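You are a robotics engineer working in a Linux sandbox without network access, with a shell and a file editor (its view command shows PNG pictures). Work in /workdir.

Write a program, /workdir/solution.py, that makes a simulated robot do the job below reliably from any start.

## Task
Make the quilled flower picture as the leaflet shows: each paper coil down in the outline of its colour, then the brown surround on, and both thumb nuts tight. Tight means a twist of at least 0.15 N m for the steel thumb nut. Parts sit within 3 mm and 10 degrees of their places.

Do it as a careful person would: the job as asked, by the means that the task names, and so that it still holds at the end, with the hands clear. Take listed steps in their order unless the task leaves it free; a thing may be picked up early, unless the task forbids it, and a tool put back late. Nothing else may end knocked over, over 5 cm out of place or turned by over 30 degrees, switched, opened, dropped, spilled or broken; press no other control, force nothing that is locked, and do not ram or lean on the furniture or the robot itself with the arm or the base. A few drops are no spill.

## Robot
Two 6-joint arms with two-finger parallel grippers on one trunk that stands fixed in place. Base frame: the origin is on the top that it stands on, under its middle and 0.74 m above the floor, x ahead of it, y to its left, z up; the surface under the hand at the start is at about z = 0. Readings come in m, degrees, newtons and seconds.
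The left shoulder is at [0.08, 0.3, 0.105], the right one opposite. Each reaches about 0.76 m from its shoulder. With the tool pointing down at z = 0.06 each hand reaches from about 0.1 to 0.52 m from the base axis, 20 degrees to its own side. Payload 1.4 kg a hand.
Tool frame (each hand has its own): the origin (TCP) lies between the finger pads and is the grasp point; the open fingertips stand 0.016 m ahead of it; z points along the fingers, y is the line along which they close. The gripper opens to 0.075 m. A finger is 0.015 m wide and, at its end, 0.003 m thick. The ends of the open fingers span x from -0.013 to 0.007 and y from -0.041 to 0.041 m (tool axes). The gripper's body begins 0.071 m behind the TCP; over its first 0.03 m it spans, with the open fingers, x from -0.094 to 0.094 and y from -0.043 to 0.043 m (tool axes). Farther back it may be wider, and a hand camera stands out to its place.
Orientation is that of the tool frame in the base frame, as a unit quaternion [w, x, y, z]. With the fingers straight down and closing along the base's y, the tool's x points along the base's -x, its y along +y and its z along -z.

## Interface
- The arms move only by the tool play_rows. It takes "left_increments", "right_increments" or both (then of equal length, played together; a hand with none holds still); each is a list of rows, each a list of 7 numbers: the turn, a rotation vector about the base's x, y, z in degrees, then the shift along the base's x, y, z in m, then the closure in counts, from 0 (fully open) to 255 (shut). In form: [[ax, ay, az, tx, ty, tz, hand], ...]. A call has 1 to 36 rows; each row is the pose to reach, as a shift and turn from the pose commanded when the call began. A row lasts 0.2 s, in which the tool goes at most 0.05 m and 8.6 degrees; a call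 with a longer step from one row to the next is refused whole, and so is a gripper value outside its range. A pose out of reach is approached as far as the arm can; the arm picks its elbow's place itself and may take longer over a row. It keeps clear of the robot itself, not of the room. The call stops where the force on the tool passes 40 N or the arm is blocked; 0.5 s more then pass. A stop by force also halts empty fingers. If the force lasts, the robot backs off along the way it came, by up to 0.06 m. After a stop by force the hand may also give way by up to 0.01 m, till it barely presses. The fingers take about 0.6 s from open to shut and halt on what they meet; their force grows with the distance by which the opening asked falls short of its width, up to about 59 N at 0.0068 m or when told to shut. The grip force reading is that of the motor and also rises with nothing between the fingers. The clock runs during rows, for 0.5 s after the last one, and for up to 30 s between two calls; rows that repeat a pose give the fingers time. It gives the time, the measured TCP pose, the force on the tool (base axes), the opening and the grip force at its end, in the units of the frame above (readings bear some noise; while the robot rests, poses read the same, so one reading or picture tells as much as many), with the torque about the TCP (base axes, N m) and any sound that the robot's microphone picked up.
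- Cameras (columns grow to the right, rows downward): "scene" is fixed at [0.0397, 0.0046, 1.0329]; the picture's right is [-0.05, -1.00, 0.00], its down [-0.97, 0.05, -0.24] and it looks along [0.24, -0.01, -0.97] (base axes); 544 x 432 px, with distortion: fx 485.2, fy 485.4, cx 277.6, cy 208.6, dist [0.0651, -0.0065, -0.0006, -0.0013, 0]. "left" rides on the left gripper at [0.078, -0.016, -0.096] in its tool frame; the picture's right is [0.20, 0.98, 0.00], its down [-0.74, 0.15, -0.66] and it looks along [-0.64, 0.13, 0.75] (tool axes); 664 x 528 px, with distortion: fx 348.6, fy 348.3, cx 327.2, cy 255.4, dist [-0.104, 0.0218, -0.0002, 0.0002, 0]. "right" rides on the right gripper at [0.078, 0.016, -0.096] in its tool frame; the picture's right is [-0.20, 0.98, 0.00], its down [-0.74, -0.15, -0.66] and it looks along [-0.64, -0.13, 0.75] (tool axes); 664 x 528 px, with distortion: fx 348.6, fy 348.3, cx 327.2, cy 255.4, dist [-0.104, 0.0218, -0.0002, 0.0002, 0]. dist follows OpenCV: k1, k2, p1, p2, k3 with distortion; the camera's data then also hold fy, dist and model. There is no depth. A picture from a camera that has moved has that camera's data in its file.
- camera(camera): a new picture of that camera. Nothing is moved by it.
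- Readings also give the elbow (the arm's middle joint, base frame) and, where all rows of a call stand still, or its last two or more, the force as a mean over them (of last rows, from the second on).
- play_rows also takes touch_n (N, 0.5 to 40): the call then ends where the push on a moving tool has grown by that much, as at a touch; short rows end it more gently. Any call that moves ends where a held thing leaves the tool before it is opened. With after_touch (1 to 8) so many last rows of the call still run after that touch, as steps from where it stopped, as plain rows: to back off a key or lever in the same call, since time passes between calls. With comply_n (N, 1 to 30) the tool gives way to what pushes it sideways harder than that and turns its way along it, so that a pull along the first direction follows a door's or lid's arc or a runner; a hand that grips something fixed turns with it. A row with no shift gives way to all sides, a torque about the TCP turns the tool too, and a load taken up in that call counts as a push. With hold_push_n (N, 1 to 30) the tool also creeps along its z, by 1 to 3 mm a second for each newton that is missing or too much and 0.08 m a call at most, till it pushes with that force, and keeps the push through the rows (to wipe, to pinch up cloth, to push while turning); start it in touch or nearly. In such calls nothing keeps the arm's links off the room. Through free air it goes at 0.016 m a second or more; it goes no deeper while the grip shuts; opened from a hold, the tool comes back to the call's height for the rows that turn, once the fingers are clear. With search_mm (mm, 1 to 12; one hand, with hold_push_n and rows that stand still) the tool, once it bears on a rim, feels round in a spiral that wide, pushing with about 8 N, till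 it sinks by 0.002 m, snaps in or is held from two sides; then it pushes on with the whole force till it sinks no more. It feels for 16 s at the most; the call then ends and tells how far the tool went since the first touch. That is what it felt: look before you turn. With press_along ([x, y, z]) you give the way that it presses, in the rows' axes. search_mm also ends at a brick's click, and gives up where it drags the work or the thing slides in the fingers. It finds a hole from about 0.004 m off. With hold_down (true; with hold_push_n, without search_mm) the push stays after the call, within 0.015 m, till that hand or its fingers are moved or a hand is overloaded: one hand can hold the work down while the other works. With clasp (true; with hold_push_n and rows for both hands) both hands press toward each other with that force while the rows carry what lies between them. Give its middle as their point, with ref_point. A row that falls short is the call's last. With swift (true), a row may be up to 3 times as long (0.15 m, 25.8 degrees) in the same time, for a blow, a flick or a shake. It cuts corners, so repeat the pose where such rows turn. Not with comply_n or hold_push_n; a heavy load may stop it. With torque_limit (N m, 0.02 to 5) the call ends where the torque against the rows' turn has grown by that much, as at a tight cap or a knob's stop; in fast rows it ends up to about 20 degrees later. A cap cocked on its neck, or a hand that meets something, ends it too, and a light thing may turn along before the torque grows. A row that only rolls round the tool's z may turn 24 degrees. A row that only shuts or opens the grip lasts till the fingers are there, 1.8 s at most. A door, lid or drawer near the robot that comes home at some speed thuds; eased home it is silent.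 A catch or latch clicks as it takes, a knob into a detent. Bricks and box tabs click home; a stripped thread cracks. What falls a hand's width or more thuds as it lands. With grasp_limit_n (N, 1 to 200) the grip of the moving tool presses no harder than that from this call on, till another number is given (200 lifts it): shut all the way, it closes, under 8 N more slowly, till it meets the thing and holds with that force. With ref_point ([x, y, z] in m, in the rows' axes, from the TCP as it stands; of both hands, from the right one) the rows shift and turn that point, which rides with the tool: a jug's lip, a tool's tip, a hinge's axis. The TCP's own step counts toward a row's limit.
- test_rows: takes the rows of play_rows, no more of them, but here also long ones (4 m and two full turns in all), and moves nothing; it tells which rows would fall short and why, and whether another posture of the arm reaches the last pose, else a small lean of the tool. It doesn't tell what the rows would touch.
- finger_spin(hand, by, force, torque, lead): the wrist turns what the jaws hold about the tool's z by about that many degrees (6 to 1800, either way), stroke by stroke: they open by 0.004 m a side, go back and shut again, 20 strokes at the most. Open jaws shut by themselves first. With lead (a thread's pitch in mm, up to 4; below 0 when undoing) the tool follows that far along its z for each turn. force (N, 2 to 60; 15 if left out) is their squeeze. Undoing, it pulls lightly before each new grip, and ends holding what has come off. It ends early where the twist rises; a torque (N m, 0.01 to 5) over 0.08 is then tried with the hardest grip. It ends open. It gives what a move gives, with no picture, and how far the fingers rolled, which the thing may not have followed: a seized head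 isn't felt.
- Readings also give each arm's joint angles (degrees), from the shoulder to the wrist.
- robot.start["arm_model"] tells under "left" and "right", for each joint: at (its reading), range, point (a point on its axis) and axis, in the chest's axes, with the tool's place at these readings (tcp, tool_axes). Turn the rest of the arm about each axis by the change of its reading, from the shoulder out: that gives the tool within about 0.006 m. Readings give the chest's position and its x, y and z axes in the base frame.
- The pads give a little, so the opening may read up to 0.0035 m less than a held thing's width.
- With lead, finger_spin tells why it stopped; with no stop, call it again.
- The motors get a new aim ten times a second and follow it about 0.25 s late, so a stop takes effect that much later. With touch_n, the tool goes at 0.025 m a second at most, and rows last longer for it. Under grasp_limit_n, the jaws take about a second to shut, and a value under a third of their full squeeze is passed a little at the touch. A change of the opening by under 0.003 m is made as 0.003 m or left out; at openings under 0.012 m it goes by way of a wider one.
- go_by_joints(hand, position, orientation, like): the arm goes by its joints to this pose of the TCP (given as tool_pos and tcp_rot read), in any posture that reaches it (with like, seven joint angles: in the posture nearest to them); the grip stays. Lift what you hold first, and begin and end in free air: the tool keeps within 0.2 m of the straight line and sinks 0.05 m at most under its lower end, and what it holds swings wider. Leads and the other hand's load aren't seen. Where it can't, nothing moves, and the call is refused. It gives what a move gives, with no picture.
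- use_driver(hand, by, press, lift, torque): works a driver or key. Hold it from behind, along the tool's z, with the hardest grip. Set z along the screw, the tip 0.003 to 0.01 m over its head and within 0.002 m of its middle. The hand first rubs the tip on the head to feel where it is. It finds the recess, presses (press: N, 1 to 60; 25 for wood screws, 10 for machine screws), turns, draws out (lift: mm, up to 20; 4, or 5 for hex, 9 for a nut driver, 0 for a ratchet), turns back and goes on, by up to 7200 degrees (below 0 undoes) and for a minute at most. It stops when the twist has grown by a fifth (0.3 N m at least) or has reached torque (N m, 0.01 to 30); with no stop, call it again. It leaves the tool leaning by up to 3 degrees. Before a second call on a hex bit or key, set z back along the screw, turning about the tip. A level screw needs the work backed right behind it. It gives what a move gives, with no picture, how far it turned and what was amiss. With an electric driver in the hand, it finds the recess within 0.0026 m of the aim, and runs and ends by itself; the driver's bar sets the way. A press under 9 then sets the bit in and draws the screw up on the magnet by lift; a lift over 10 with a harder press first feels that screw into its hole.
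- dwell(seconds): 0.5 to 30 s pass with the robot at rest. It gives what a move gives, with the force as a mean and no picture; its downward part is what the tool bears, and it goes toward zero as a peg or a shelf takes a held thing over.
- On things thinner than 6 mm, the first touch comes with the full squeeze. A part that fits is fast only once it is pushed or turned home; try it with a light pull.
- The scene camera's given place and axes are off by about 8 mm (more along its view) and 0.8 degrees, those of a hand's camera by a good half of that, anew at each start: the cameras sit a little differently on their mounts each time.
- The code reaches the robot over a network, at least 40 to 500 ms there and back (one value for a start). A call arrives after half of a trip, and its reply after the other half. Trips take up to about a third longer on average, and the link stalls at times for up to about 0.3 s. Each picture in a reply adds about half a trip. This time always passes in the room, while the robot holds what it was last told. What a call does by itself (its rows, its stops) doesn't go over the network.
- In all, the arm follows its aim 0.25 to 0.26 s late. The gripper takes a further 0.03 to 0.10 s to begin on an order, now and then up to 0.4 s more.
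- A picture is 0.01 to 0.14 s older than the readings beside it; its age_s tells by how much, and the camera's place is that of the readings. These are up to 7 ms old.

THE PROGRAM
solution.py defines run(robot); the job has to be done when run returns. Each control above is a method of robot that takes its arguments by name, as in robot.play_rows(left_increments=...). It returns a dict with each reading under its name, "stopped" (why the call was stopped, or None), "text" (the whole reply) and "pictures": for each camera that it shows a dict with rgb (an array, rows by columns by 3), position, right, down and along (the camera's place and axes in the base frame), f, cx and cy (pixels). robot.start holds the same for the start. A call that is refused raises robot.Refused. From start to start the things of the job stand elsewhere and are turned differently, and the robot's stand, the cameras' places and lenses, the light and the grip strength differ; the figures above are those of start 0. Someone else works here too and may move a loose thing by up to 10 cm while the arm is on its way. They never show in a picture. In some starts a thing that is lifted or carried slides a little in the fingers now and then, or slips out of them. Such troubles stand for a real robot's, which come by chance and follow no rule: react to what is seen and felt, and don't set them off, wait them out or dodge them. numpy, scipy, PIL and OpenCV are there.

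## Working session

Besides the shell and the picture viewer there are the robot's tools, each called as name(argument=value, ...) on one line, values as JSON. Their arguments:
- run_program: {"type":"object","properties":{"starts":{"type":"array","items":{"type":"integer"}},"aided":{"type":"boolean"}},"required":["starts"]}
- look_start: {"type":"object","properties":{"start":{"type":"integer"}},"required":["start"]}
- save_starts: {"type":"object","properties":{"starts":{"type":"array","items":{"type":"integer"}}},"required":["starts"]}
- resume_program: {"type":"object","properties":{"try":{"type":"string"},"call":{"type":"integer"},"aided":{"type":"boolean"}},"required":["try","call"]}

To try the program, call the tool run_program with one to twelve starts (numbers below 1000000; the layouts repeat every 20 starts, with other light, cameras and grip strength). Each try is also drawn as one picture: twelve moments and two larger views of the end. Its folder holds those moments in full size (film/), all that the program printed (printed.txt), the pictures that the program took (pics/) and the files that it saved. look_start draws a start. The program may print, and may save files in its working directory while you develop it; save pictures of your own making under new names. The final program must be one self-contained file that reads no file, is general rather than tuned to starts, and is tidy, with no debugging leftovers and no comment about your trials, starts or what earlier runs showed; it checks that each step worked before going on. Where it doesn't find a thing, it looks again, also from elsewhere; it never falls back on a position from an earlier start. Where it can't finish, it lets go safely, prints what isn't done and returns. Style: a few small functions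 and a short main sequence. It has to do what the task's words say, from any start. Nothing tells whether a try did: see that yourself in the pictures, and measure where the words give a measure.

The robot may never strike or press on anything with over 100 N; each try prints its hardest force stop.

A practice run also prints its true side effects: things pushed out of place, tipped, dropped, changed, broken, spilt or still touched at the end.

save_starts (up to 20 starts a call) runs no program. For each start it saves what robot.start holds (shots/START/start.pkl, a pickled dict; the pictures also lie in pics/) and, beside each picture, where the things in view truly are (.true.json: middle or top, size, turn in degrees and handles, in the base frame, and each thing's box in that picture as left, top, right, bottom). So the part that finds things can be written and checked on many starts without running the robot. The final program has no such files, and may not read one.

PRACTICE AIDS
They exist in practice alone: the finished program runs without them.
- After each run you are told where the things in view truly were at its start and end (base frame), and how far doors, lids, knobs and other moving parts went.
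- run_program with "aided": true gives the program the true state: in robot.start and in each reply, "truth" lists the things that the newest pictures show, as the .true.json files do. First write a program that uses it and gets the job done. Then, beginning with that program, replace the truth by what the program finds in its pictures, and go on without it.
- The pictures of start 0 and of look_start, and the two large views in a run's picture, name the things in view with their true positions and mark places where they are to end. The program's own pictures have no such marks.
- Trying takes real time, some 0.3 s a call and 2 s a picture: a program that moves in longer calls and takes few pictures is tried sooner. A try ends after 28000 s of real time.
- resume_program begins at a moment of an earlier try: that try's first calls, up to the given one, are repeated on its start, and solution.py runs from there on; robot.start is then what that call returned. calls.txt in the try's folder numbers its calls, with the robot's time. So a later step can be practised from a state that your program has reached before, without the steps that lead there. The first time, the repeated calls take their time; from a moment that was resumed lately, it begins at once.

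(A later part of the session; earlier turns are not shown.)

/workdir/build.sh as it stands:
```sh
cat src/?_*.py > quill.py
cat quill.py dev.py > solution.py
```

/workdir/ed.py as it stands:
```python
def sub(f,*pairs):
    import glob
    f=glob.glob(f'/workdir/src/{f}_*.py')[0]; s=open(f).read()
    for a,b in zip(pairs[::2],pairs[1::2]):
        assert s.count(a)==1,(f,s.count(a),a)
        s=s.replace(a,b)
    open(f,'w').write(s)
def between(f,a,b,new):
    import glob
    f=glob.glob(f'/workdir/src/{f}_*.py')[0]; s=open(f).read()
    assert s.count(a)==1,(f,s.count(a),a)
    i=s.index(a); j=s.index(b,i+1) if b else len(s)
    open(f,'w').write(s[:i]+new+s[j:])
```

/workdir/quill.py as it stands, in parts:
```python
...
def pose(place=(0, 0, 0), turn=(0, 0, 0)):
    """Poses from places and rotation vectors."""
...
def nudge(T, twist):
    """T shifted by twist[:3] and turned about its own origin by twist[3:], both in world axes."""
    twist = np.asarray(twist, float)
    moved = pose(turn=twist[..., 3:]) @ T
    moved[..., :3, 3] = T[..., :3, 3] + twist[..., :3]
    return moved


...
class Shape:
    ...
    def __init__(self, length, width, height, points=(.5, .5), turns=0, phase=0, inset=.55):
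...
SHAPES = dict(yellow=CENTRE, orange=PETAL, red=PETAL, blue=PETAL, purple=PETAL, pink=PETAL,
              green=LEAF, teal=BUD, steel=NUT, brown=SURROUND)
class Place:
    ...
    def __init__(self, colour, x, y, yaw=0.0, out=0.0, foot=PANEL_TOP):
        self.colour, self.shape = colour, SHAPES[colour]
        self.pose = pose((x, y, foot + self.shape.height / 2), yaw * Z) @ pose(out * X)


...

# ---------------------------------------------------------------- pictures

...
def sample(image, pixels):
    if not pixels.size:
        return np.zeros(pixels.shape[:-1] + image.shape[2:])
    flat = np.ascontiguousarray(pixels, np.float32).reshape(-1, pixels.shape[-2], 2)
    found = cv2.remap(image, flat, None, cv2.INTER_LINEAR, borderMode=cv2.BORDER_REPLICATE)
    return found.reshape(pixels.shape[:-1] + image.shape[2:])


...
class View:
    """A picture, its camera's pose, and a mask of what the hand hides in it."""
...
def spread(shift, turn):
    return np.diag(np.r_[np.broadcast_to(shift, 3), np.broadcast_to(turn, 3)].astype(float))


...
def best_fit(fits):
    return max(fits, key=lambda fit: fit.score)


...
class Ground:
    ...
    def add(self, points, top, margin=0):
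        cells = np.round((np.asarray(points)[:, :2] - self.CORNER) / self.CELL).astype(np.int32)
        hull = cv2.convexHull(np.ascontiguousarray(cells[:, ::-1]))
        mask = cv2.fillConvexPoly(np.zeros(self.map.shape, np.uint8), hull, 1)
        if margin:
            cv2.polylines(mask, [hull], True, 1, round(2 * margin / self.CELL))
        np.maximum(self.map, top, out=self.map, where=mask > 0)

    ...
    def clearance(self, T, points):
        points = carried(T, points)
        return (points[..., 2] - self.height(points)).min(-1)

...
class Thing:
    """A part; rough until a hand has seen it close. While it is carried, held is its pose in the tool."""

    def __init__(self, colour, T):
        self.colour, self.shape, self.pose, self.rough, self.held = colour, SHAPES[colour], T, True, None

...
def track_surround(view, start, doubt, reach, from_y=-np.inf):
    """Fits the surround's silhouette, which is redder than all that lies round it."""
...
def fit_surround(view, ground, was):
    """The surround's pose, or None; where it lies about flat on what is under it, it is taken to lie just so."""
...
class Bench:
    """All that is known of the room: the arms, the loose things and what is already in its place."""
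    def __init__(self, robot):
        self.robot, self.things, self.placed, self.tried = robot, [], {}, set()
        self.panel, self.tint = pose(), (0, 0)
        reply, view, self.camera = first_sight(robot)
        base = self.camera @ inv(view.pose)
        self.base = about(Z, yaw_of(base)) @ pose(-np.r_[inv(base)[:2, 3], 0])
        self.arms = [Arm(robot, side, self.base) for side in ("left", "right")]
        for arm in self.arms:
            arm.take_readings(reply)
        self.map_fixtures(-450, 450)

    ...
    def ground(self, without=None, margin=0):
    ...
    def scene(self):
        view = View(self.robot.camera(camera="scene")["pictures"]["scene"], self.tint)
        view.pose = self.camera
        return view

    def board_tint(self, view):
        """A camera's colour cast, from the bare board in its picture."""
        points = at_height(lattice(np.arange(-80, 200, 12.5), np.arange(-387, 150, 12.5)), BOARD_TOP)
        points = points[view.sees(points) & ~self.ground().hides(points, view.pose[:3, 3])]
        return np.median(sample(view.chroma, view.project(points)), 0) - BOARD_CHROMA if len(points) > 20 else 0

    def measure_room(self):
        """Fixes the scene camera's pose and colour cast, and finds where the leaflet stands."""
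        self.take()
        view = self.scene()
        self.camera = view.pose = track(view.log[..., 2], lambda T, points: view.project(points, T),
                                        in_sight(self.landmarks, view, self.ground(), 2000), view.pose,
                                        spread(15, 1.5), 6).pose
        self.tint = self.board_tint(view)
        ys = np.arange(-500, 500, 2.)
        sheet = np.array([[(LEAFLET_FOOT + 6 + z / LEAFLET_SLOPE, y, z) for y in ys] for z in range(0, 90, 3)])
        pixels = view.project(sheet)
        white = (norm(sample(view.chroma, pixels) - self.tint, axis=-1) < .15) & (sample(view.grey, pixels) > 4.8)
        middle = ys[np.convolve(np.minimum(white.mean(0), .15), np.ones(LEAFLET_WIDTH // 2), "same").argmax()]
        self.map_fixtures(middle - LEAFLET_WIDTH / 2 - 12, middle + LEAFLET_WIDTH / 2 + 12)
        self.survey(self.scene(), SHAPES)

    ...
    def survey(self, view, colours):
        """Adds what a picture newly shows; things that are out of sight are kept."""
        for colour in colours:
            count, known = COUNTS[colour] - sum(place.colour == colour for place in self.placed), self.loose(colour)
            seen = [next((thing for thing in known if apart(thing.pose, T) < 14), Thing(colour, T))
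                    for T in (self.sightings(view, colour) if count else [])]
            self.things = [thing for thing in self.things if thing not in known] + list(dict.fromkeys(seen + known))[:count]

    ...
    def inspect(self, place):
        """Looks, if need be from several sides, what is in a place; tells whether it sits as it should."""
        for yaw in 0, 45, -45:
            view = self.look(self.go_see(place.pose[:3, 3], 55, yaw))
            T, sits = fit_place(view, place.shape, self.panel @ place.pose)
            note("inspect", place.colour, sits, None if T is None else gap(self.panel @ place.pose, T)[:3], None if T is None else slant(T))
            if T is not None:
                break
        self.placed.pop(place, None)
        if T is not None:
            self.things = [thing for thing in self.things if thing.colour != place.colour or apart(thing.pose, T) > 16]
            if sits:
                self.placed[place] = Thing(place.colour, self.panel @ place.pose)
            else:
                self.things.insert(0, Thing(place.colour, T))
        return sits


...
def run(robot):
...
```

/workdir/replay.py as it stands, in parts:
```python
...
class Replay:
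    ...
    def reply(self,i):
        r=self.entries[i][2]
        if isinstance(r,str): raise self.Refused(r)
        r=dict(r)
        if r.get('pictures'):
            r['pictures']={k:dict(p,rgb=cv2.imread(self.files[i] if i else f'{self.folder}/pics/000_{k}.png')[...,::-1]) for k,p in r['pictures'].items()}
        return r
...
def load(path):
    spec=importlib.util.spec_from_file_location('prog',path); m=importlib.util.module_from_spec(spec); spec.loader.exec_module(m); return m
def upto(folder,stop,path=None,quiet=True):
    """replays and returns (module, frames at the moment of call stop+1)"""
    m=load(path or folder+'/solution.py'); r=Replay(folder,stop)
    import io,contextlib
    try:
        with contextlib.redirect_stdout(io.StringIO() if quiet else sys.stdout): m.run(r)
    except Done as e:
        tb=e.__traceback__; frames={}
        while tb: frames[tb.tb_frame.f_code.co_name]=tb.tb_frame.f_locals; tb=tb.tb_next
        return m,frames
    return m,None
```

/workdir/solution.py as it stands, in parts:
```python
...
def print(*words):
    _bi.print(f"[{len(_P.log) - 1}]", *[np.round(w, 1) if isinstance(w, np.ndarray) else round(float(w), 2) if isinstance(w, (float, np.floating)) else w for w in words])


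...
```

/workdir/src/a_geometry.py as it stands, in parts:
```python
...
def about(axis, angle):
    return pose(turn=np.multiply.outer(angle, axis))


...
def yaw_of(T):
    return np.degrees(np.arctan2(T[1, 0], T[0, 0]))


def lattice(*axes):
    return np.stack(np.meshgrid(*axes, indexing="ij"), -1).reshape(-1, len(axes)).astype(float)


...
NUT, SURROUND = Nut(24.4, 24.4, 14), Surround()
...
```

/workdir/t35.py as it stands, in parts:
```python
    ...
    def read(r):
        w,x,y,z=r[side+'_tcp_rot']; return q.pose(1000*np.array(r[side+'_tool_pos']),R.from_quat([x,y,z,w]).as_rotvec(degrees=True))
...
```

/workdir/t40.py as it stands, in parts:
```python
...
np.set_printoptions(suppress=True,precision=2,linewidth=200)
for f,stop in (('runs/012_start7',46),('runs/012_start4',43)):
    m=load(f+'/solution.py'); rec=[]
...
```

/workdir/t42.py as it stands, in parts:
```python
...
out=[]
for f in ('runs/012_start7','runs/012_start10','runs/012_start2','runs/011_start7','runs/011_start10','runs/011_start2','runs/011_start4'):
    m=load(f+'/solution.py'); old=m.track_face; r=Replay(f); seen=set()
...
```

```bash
'''def plan(bench, thing, goals, direct=True):''','''def plan(bench, thing, goal):''',
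'''    goals = (goals[:, None] @ about(Z, thing.shape.twists)).reshape(-1, 4, 4)
''','''    goals = goal @ about(Z, thing.shape.twists)
''',' in picks if direct]',' in picks]')
between('f','def stroke(arm','def ending_efforts','')
open('src/g_acts.py','w').write('''# ---------------------------------------------------------------- carrying parts

DITHER = np.array([(0, 0), (0, 0), (1.2, 0), (-1.2, 0), (0, 1), (0, -1)])


def approach(bench, thing, goal):
    """Brings the open fingers just over a thing, planning anew after each look."""
    for _ in range(8):
        move = plan(bench, thing, goal)
        arm, opening = bench.take(move.arm), move.width + PLAY
        depth = thing.corners[:, 2].max() + 4 - carried(move.tool, finger(1, opening))[:, 2].min()
        close, far = move.tool @ pose(depth / move.tool[2, 2] * Z), arm.lifted((move.tool @ pose(-45 * Z))[None])[0]
        if not thing.rough and near(arm.tool, close, 6, 12) and abs(arm.opening - opening) < 5:
            return move
        if not thing.rough and (near(arm.tool, far, 25, 30) or near(arm.tool, close, 12, 30)):
            arm.set_opening(opening)
            arm.glide(close, 12)
        else:
            arm.travel(far, bench.ground(), opening + 10)
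        bench.observe(arm, thing)
    raise Setback(f"the {thing.colour} part looks different each time")


def pick(arm, thing, tool, width):
    arm.glide(tool, 6)
    if not near(arm.tool, tool, 1, 1):
        arm.glide(tool)
    thing.rough = True
    arm.grip(thing.shape.force, width)
    arm.load, thing.held = thing, inv(arm.tool) @ thing.pose


def square(thing):
    """Allows for the jaws, which centre an upright thing and set it square to them."""
    handle = thing.held @ pose(thing.shape.handle)
    roll = np.degrees(np.arctan(handle[1, 2] / handle[2, 2]))
    thing.held = nudge(handle, (0, -handle[1, 3], 0, roll, 0, 0)) @ pose(-thing.shape.handle)


def release(arm, play):
    """Opens the hand by a little and rises."""
    arm.load = None
    arm.open_to(arm.opening + play if arm.opening > 5 else FULL_OPENING / 2)
    arm.rise()


def lay_down(bench, thing, T):
    """Notes that a thing was let go at a pose and has tipped onto its nearest side."""
    fall = unit(np.cross(Z, T[:3, 2])) * (90 * round(slant(T) / 90) - slant(T))
    T = nudge(T, np.r_[0, 0, 0, fall])
    thing.pose, thing.rough = raised(T, -bench.ground(thing).clearance(T, thing.shape.corners)), True


def let_go(bench):
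    """After a setback: lowers what a hand still holds onto what lies under it, and opens the hand."""
    for arm in bench.arms:
        thing, arm.load = arm.load, None
        if thing is not None:
            points = np.vstack([carried(thing.held, thing.shape.corners), hand(arm.opening + 8)])
            drop = max(bench.ground(thing).clearance(arm.tool, points), 0)
            lay_down(bench, thing, arm.tool @ thing.held)
            if arm.opening > 5:
                arm.glide(raised(arm.tool, -drop), 5)
        if arm.closure == SHUT:
            release(arm, 8)


def set_down(bench, arm, goal):
    thing = arm.load
    tool = goal @ inv(thing.held)
    arm.travel(raised(tool, 10), bench.ground(thing))
    thing.pose = arm.tool @ thing.held
    bench.look(arm)
    arm.glide(tool, 5)
    lay_down(bench, thing, arm.tool @ thing.held)
    release(arm, PLAY + 1)


def in_hand(bench, arm):
    """Looks how the load lies between the fingers; only a clear slide is allowed to change its height or tilt."""
    thing = arm.load
    thing.pose = arm.tool @ thing.held
    view = bench.look(arm)
    view.pose = arm.mount
    if thing.shape is SURROUND:
        fit = fit_bar(view, thing.held)
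    else:
        view.hidden[:] = 0
        twist = 20 if thing.shape.round else 4
        fit = track_face(view, thing.shape, thing.held, spread((1.5, .7, 0), (0, 0, twist)), 5)
        free = track_face(view, thing.shape, thing.held, spread((3, 1, 3), (3, 10, twist)), 8)
        slide = gap(fit.pose, free.pose)
        note("  in hand", fit.score, gap(thing.held, fit.pose)[[0, 1, 5]], "free", free.score, slide[:5], arm.opening)
        if free.score > fit.score + .03 and (abs(slide[2]) > 3 or abs(slide[4]) > 5):
            fit = free
    if fit.score > .7 * getattr(thing.shape, "clear", .5):
        thing.held = fit.pose
    thing.pose = arm.tool @ thing.held


def carry_to(bench, arm, goal, feet):
    """Moves the load to a pose on the panel, looks, and gives how far these of its points are off."""
    thing = arm.load
    if thing.shape.round:
        goal = goal @ about(Z, yaw_of(thing.pose) - yaw_of(bench.panel @ goal))
    arm.glide(bench.panel @ goal @ inv(thing.held), 4)
    in_hand(bench, arm)
    off = carried(thing.pose, feet) - carried(bench.panel @ goal, feet)
    note("   off", goal[2, 3], off[0], off[-1], arm.reply[arm.side + "_ft_force"])
    return off


def lower_into(bench, arm, above, below, feet, shifts=None):
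    """Lines the load up and lowers it; where it catches, lifts it and tries a little beside. Tells whether it went in."""
    if shifts is None:
        shifts = pose(at_height(DITHER, 0) @ about(Z, yaw_of(arm.tool))[:3, :3].T)
    for shift in shifts:
        for tolerance in .6, .8, 1, np.inf:
            if norm(carry_to(bench, arm, shift @ above, feet)[:, :2], axis=1).max() < tolerance:
                break
        if carry_to(bench, arm, shift @ below, feet)[:, 2].max() < 2.8:
            return True
    return False


def seat(bench, arm, goal):
    thing = arm.load
    square(thing)
    arm.travel(raised(goal, thing.shape.depth + 13) @ inv(thing.held), bench.ground(thing))
    in_hand(bench, arm)
    if not lower_into(bench, arm, raised(goal, thing.shape.depth + 2), goal, thing.shape.feet):
        raise Setback(f"the {thing.colour} part keeps catching")
    release(arm, 8)


def bring(bench, place):
    """Gets a loose coil or nut into its place, over as many moves as that takes."""
    thing = bench.find(place.colour, place.pose)
    for _ in range(6):
        move = approach(bench, thing, place.pose)
        note(thing.colour, move.arm.side, "final" if move.final else "relay", move.roll, thing.pose[:3, 3], round(slant(thing.pose)), "tilt", round(180 - slant(move.tool)))
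        pick(move.arm, thing, move.tool, move.width)
        if move.final:
            bench.tried.add(place)
            return seat(bench, move.arm, move.release)
        set_down(bench, move.arm, move.release)


def fill(bench, place):
    """Sees to it that a part sits in its place; tells whether one does."""
    if place in bench.tried and bench.inspect(place):
        return True
    bring(bench, place)
    return bench.inspect(place)


# ---------------------------------------------------------------- the surround

def surround_grasp(bench, surround):
    """The easiest grasp across a hole: the arm, the surround turned so that it is the first hole, grasp and home."""
    ground, options = bench.ground(surround), []
    for turn, heading, tilt, end in lattice((0, 180), (0, 180), (-10, 0, 10, 20), (0, 180)):
        start, home = surround.pose @ about(Z, turn), HOME @ about(Z, end)
        grasp = (pose(SURROUND.handle + (abs(tilt) / 10 - 3) * Z, heading * Z) @ DOWN @ about(Y, -tilt)
                 @ pose(-TIP * Z))
        tools = np.array([raised(T, height) @ grasp for T in (start, home) for height in (0, 45)])
        cost = .3 * abs(tilt) + norm(gap(start, home)[3:])
        options += [(cost + effort(arm, tools, ground, SURROUND.width + 8).sum(), arm, start, grasp, home)
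                    for arm in bench.arms]
    cost, *best = min(options, key=lambda option: option[0])
    if cost == np.inf:
        raise Setback("the surround can't be grasped")
    return best


def lift_surround(bench, surround):
    """Takes the surround up clear of the studs; gives the arm and the pose where it belongs."""
    arm, surround.pose, grasp, home = surround_grasp(bench, surround)
    note(arm.side, gap(DOWN, grasp))
    bench.take(arm).travel(raised(surround.pose, 20) @ grasp, bench.ground(), SURROUND.width + 14)
    if fit_bar(bench.look(arm), surround.pose).score < .4:
        bench.things.remove(surround)
        raise Setback("the surround is not where it was")
    pick(arm, surround, surround.pose @ grasp, SURROUND.width)
    square(surround)
    arm.glide(raised(arm.tool, STUD_TOP + 10 - surround.corners[:, 2].min()))
    in_hand(bench, arm)
    return arm, home


def thread_surround(bench, arm, home):
    """Lowers the hole in the hand over its stud, then the other hole, then both over the studs' shoulders."""
    def hung(first, second):
        return home @ pose((first + second) / 2 * Z, np.degrees((first - second) / np.ptp(STUDS[:, 1])) * X)

    stud, feet = home @ pose(SURROUND.handle), SURROUND.feet
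    swings = stud @ about(Z, [0, 0, .4, -.4, .8, -.8]) @ inv(stud)
    arm.glide(hung(34, 40) @ inv(arm.load.held), 15)
    in_hand(bench, arm)
    if not (lower_into(bench, arm, hung(27, 34), hung(18, 28), feet[:1])
            and lower_into(bench, arm, hung(18, 27.5), hung(16, 16), feet[1:], swings)):
        raise Setback("the surround keeps catching")
    if lower_into(bench, arm, hung(14.5, 14.5), hung(6, 6), feet):
        arm.glide(bench.panel @ hung(1, 1) @ inv(arm.load.held), 4)
    arm.load.pose = bench.panel @ home
    release(arm, 9)


def surround_sits(bench, surround):
    bench.observe(bench.go_see(surround.pose[:3, 3], 150), surround)
    return any(near(surround.pose, bench.panel @ HOME @ about(Z, end), 2.5, 1.5) for end in (0, 180))


def lay_surround(bench):
    surround = bench.find("brown", HOME)
    if not surround_sits(bench, surround):
        thread_surround(bench, *lift_surround(bench, surround))
        return surround_sits(bench, surround)
    return True


# ---------------------------------------------------------------- the nuts

TWIST, STROKES = .3, 24


def stroke(arm, nut):
    """Upright tool poses that turn a nut clockwise over the wrist's range and lean on it a little."""
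    out = nut[:3, 3] - arm.root[:3, 3]
    yaws = np.degrees(np.arctan2(out[1], out[0])) + np.linspace(80, -80, 23)
    return pose(nut[:3, 3] - 4 * Z, np.outer(yaws, Z)) @ DOWN @ pose((1, 0, -TIP))


def tighten(bench, place):
    """Turns a nut in strokes until it is down on the surround and has twice held against the twist."""
    ground, opening, stops = bench.ground(bench.placed[place]), NUT.width + 8, 0
    arm = bench.take(min(bench.arms, key=lambda arm: effort(arm, stroke(arm, place.pose), ground, opening).max()))
    arm.travel(raised(stroke(arm, place.pose)[0], 15), ground, opening)
    for _ in range(STROKES):
        nut = fit_place(bench.look(arm), NUT, bench.panel @ place.pose)[0]
        if nut is None:
            raise Setback("the nut is not on its stud")
        tools = stroke(arm, nut)
        if not near(arm.tool, tools[0], 1.5, 5):
            arm.glide(tools[0], 5)
        arm.grip(NUT.force, NUT.width)
        stops = 0 if arm.play(arm.solve(tools[1:])[0], torque_limit=TWIST) else stops + 1
        note("  turned", nut[2, 3], stops, gap(tools[-1], arm.tool)[[0, 1, 2, 5]], arm.reply[arm.side + "_ft_force"], arm.reply[arm.side + "_ft_torque"][2])
        if stops >= 2 and nut[2, 3] < SURROUND_TOP + NUT.height / 2 + 2:
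            release(arm, 9)
            return True
        arm.open_to(opening)
        arm.follow(tools[np.abs(gap(tools, arm.tool)[:, 5]).argmin()::-1], 8)
    arm.rise()
    return False


def fasten(bench, place):
    return fill(bench, place) and tighten(bench, place)


# ---------------------------------------------------------------- the job

def persist(bench, step, *arguments, tries=8):
    """Repeats a step until it tells that it has worked."""
    for _ in range(tries):
        try:
            let_go(bench)
            if step(bench, *arguments):
                return True
        except Setback as setback:
            print("Setback:", setback)
    return False


def get_ready(bench):
    bench.measure_room()
    return all(bench.calibrate(arm) for arm in bench.arms)


def withdraw(bench):
    bench.take()
    return True


def make_picture(bench):
    """Does the steps in the leaflet's order and gives what is left undone."""
    if not persist(bench, get_ready, tries=3):
        return "everything, as the hands can't find their bearings"
    for place in FLOWER:
        persist(bench, fill, place)
    missing = [place.colour for place in FLOWER if not persist(bench, fill, place, tries=4)]
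    if missing:
        return f"the coils ({', '.join(missing)}), the surround and the nuts"
    if not persist(bench, lay_surround):
        return "the surround and the nuts"
    loose = sum(not persist(bench, fasten, place) for place in NUTS)
    return f"{loose} of the nuts" if loose else None


def run(robot):
    try:
        bench = Bench(robot)
    except Setback as setback:
        print("Nothing is done:", setback)
        return
    undone = make_picture(bench)
    persist(bench, withdraw, tries=3)
    print(f"Not done: {undone}." if undone else "The picture is finished.")


''')
E
python e4.py && python - <<'E'
s=open('/workdir/dev.py').read()
s=s.replace('''def _plain(o):
''','''def _plain(o):
    if isinstance(o, Place):
        return ("#", (FLOWER + NUTS).index(o))
    if isinstance(o, dict):
        return {_plain(k): _plain(v) for k, v in o.items()}
    if isinstance(o, set):
        return {_plain(k) for k in o}
''').replace('''def _live(o, robot):
''','''def _live(o, robot):
    if isinstance(o, tuple) and len(o) == 2 and isinstance(o[0], str) and o[0] == "#":
        return (FLOWER + NUTS)[o[1]]
    if isinstance(o, dict):
        return {_live(k, robot): _live(v, robot) for k, v in o.items()}
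    if isinstance(o, set):
        return {_live(k, robot) for k in o}
''').replace('''bring, lay_surround = _checked(bring), _checked(lay_surround)''','''bring, lay_surround, tighten = _checked(bring), _checked(lay_surround), _checked(tighten)''').replace("isinstance(w, float) else w","isinstance(w, (float, np.floating)) else w").replace("round(w, 2) if","round(float(w), 2) if")
open('/workdir/dev.py','w').write(s)
E
sh build.sh; python -c "import solution"; python -m pyflakes quill.py 2>&1 | head; cat t17.py | head -40
```

```text
python3.13: No module named pyflakes
# offline planning test on the 20 layouts with the true poses
from quill import *
import quill, pickle, json, time, sys
np.set_printoptions(suppress=True,linewidth=200,precision=1)
class Rb: pass
names='yellow red orange pink purple blue green teal green teal'.split()
def truth(s):
    T=json.load(open(f'shots/{s}/pics/000_scene.true.json'))['things']
    return T
for s in map(int,sys.argv[1:]):
    st=pickle.load(open(f'shots/{s}/start.pkl','rb')); r=Rb(); r.start=st; r.camera=lambda camera: st
    b=Bench(r); T=truth(s); pc=np.array([t for t in T if t['name']=='picture panel'][0]['centre'])*1000; pc[2]=0
    for a in b.arms: a.parked=True
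    b.measure_room(); t=time.time(); b.survey(b.scene()); ts=time.time()-t
    m=b.fixed.map[int((250+600)/2)]; ys=np.flatnonzero((m>30)&(m<100))*2-950
    print(s,pc[:2],'leaflet',ys.min(),ys.max(),'seen',len(b.things),round(ts,1),end=' ')
    things=[]
    for n,t in list(zip(names,T))+[('steel',t) for t in T if 'nut' in t['name']]:
        c=np.array(t['centre'])*1000-pc; P=pose(c,t['yaw']*Z)@about(X,t['tilt'])
        if t['tilt']==90: P=P@about(Z,2*SHAPES[n].belly)
        e=[norm((x.pose-P)[:2,3]) for x in b.things if x.colour==n]
        if not e or min(e)>4: print('MISS',n,np.round(e),end=' ')
        things.append(Thing(n,P)); things[-1].rough=False
    b.things=things; b.surround=pose((0,265,30)); out=[]; t=time.time(); n=0
    b.base=pose(-pc); b.arms=[Arm(r,x,b.base) for x in('left','right')]; b.map_fixtures(ys.min(),ys.max())
    for a in b.arms: a.parked=True
    for colour,goal in [(p.colour,p.pose) for p in FLOWER]+[('steel',pose((0,y,47))) for y in(102.5,-102.5)]:
        th=[x for x in b.things if x.colour==colour][0]; txt=colour[:3]+':'
        if colour=='steel': b.surround=pose((0,0,34)); b.fixed.map[b.fixed.map==52]=40
        for k in range(6):
            try: mv=plan(b,th,goal[None]); n+=1
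            except Setback as e: txt+='FAIL'; break
            tilt=180-slant(mv.tool); txt+=(mv.arm.side[0].upper() if mv.final else mv.arm.side[0])+('%d'%round(tilt) if tilt>3 else '')
            th.pose=mv.release
            if mv.final: break
            sl=slant(th.pose); tgt=90*round(sl/90); ax=unit(np.cross(Z,th.pose[:3,2]))
            lv=th.corners[:,2].min()-.5; th.pose=resting(th.shape,nudge(th.pose,np.r_[0,0,0,ax*(tgt-sl)]),lv)
        b.things.remove(th); b.placed.append(th); out.append(txt)
    print('\n    ',' '.join(out),'|',n,round(time.time()-t,1))
```

```bash
cd /workdir && python - <<'E'
from ed import *
sub('e','''        self.tint = self.board_tint(view)
        ys =''','''        self.tint = self.tint + self.board_tint(view)
        view, ys = self.scene(),''','white = (norm(sample(view.chroma, pixels) - self.tint, axis=-1)','white = (norm(sample(view.chroma, pixels), axis=-1)','self.survey(self.scene(), SHAPES)','self.survey(view, SHAPES)','self.panel, self.tint = pose(), (0, 0)','self.panel, self.tint = pose(), np.zeros(2)',
'Thing(place.colour, self.panel @ place.pose)','Thing(place.colour, self.panel @ place.pose, rough=False)')
sub('d','''    def __init__(self, colour, T):
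        self.colour, self.shape, self.pose, self.rough, self.held = colour, SHAPES[colour], T, True, None''','''    def __init__(self, colour, T, rough=True):
        self.colour, self.shape, self.pose, self.rough, self.held = colour, SHAPES[colour], T, rough, None''')
E
cat > names.py <<'E'
import ast,sys,builtins,symtable
src=open(sys.argv[1]).read(); top=symtable.symtable(src,'x','exec')
defined={s.get_name() for s in top.get_symbols() if s.is_assigned() or s.is_imported() or s.is_namespace()}; used=set()
def walk(t):
    for s in t.get_symbols():
        if s.is_global() and s.is_referenced():
            used.add(s.get_name())
            if s.get_name() not in defined and not hasattr(builtins,s.get_name()): print('undefined',s.get_name(),'in',t.get_name())
    for c in t.get_children(): walk(c)
walk(top); used|={n.id for n in ast.walk(ast.parse(src)) if isinstance(n,ast.Name) and isinstance(n.ctx,ast.Load)}
print('unused',defined-used)
attrs={n.attr for n in ast.walk(ast.parse(src)) if isinstance(n,ast.Attribute)}
print('unused methods',[f.name for c in ast.parse(src).body if isinstance(c,ast.ClassDef) for f in c.body if isinstance(f,ast.FunctionDef) and f.name not in attrs and f.name[:2]!='__'])
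print('long lines',[i+1 for i,l in enumerate(src.split('\n')) if len(l)>120])
E
sh build.sh; python names.py quill.py
cat > t44.py <<'E'
# offline: surround fit on logged views
from replay import *
import quill as q, io, contextlib, time
np.set_printoptions(suppress=True,precision=1,linewidth=200)
q.note=lambda *a:print(*[round(float(x),2) if isinstance(x,(float,np.floating)) else x for x in a])
for f,stops in (('runs/012_start2',(47,121)),('runs/012_start7',(48,110)),('runs/012_start10',(48,94)),('runs/012_start4',(47,))):
    m=load(f+'/solution.py'); old=m.Bench.look; r=Replay(f,stops[-1]); rec=[]
    def look(self,arm,without=None):
        v=old(self,arm,without)
        if r.i in stops:
            w=q.View(list(r.reply(r.i)['pictures'].values())[0],v.tint); w.pose,w.hidden=v.pose.copy(),v.hidden.copy(); rec.append((r.i,w,self.surround.copy(),self.fixed))
        return v
    m.Bench.look=look
    try:
        with contextlib.redirect_stdout(io.StringIO()): m.run(r)
    except Done: pass
    for i,v,was,g in rec:
        for d in (0,0),(4,-5):
            t=time.time(); print(f[-2:],i,end=' '); q.fit_surround(v,g,q.nudge(was,[*d,0,0,0,d[0]/4])); 
            if time.time()-t>.5: print('    t',round(time.time()-t,1))
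E
python t44.py
```

```text
undefined note in fit_surround
undefined note in fit_bar
undefined note in inspect
undefined note in in_hand
undefined note in carry_to
undefined note in bring
undefined note in lift_surround
undefined note in tighten
unused set()
unused methods []
long lines [586, 782, 849, 1090, 1101, 1144, 1415, 1442, 1549]
t2 47 surround 0.6 0.53 [ -0.1 266.1  30.    0.    0.   -0.2]
t2 47 surround 0.6 0.53 [ -0.1 266.1  30.    0.    0.   -0.2]
t2 121 surround 0.66 0.65 [-0.5 -1.8 60.4 -0.1  1.1  0.5]
    t 1.9
t2 121 surround 0.48 0.64 [-0.5 -0.5 57.5 -2.6  1.2  0.5]
    t 1.9
t7 48 surround 0.64 0.52 [  0.1 266.5  30.    0.    0.  179.8]
t7 48 surround 0.63 0.52 [  0.  266.5  30.    0.    0.  179.8]
t7 110 surround 0.67 0.82 [  -0.3    0.3   34.    -0.    -0.  -179.9]
t7 110 surround 0.66 0.82 [  -0.3    0.3   34.    -0.    -0.  -179.9]
10 48 surround 0.79 0.7 [ -0.  265.7  30.    0.    0.   -0.1]
10 48 surround 0.66 0.57 [  0.1 250.7  30.    0.    0.    0.1]
10 94 surround 0.73 0.83 [ 0.1 -0.6 34.   0.   0.   0.2]
10 94 surround 0.73 0.83 [ 0.1 -0.6 34.   0.   0.   0.2]
t4 47 surround 0.79 0.66 [ -0.2 265.7  30.    0.    0.   -0.2]
t4 47 surround 0.66 0.55 [ -0.2 250.8  30.    0.    0.    0.1]
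```

```bash
cd /workdir && python - <<'E'
from ed import *
between('d','    fit = track_surround(view, was, spread(4, 1.5), 8)','    flat = pose(fit.pose','''    doubt, shifts = spread(4, 1.5), pose(lattice((-7, 0, 7), (-7, 0, 7), [0]))
    fit = best_fit(track_surround(view, start, doubt, 5) for start in shifts @ was)
    if fit.found.mean() < .55:
        turns = pose(turn=lattice(*[np.arange(-7.5, 8, 2.5)] * 2, [0])) @ about(Z, yaw_of(was))
        starts = (pose(lattice(was[0, 3:], was[1, 3:], np.arange(22, 60, 6)))[:, None] @ turns).reshape(-1, 4, 4)
        starts = starts[np.abs(ground.clearance(starts, SURROUND.corners) - 10) < 15]
        fit = best_fit([fit] + [track_surround(view, start, doubt, 12) for start in starts])
    fit = track_surround(view, fit.pose, doubt, 2)
''')
E
sh build.sh; python t44.py
```

```text
t2 47 surround 0.6 0.53 [ -0.1 266.1  30.    0.    0.   -0.2]
t2 47 surround 0.6 0.54 [ -0.1 266.1  30.    0.    0.   -0.2]
t2 121 surround 0.61 0.65 [-0.4 -1.5 60.5 -0.3  1.2  0.3]
    t 1.6
t2 121 surround 0.48 0.64 [-0.5 -0.5 57.4 -2.6  1.1  0.6]
    t 1.7
t7 48 surround 0.64 0.52 [  0.1 266.5  30.    0.    0.  179.8]
t7 48 surround 0.63 0.52 [  0.1 266.5  30.    0.    0.  179.8]
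t7 110 surround 0.67 0.82 [  -0.3    0.3   34.    -0.    -0.  -179.9]
t7 110 surround 0.67 0.82 [  -0.3    0.3   34.    -0.    -0.  -179.9]
10 48 surround 0.79 0.7 [ -0.  265.7  30.    0.    0.   -0.1]
10 48 surround 0.79 0.7 [ -0.  265.7  30.    0.    0.   -0.1]
10 94 surround 0.72 0.83 [ 0.1 -0.6 34.   0.   0.   0.2]
10 94 surround 0.73 0.83 [ 0.1 -0.6 34.   0.   0.   0.2]
t4 47 surround 0.8 0.66 [ -0.2 265.7  30.    0.    0.   -0.2]
t4 47 surround 0.8 0.66 [ -0.2 265.7  30.    0.    0.   -0.2]
```

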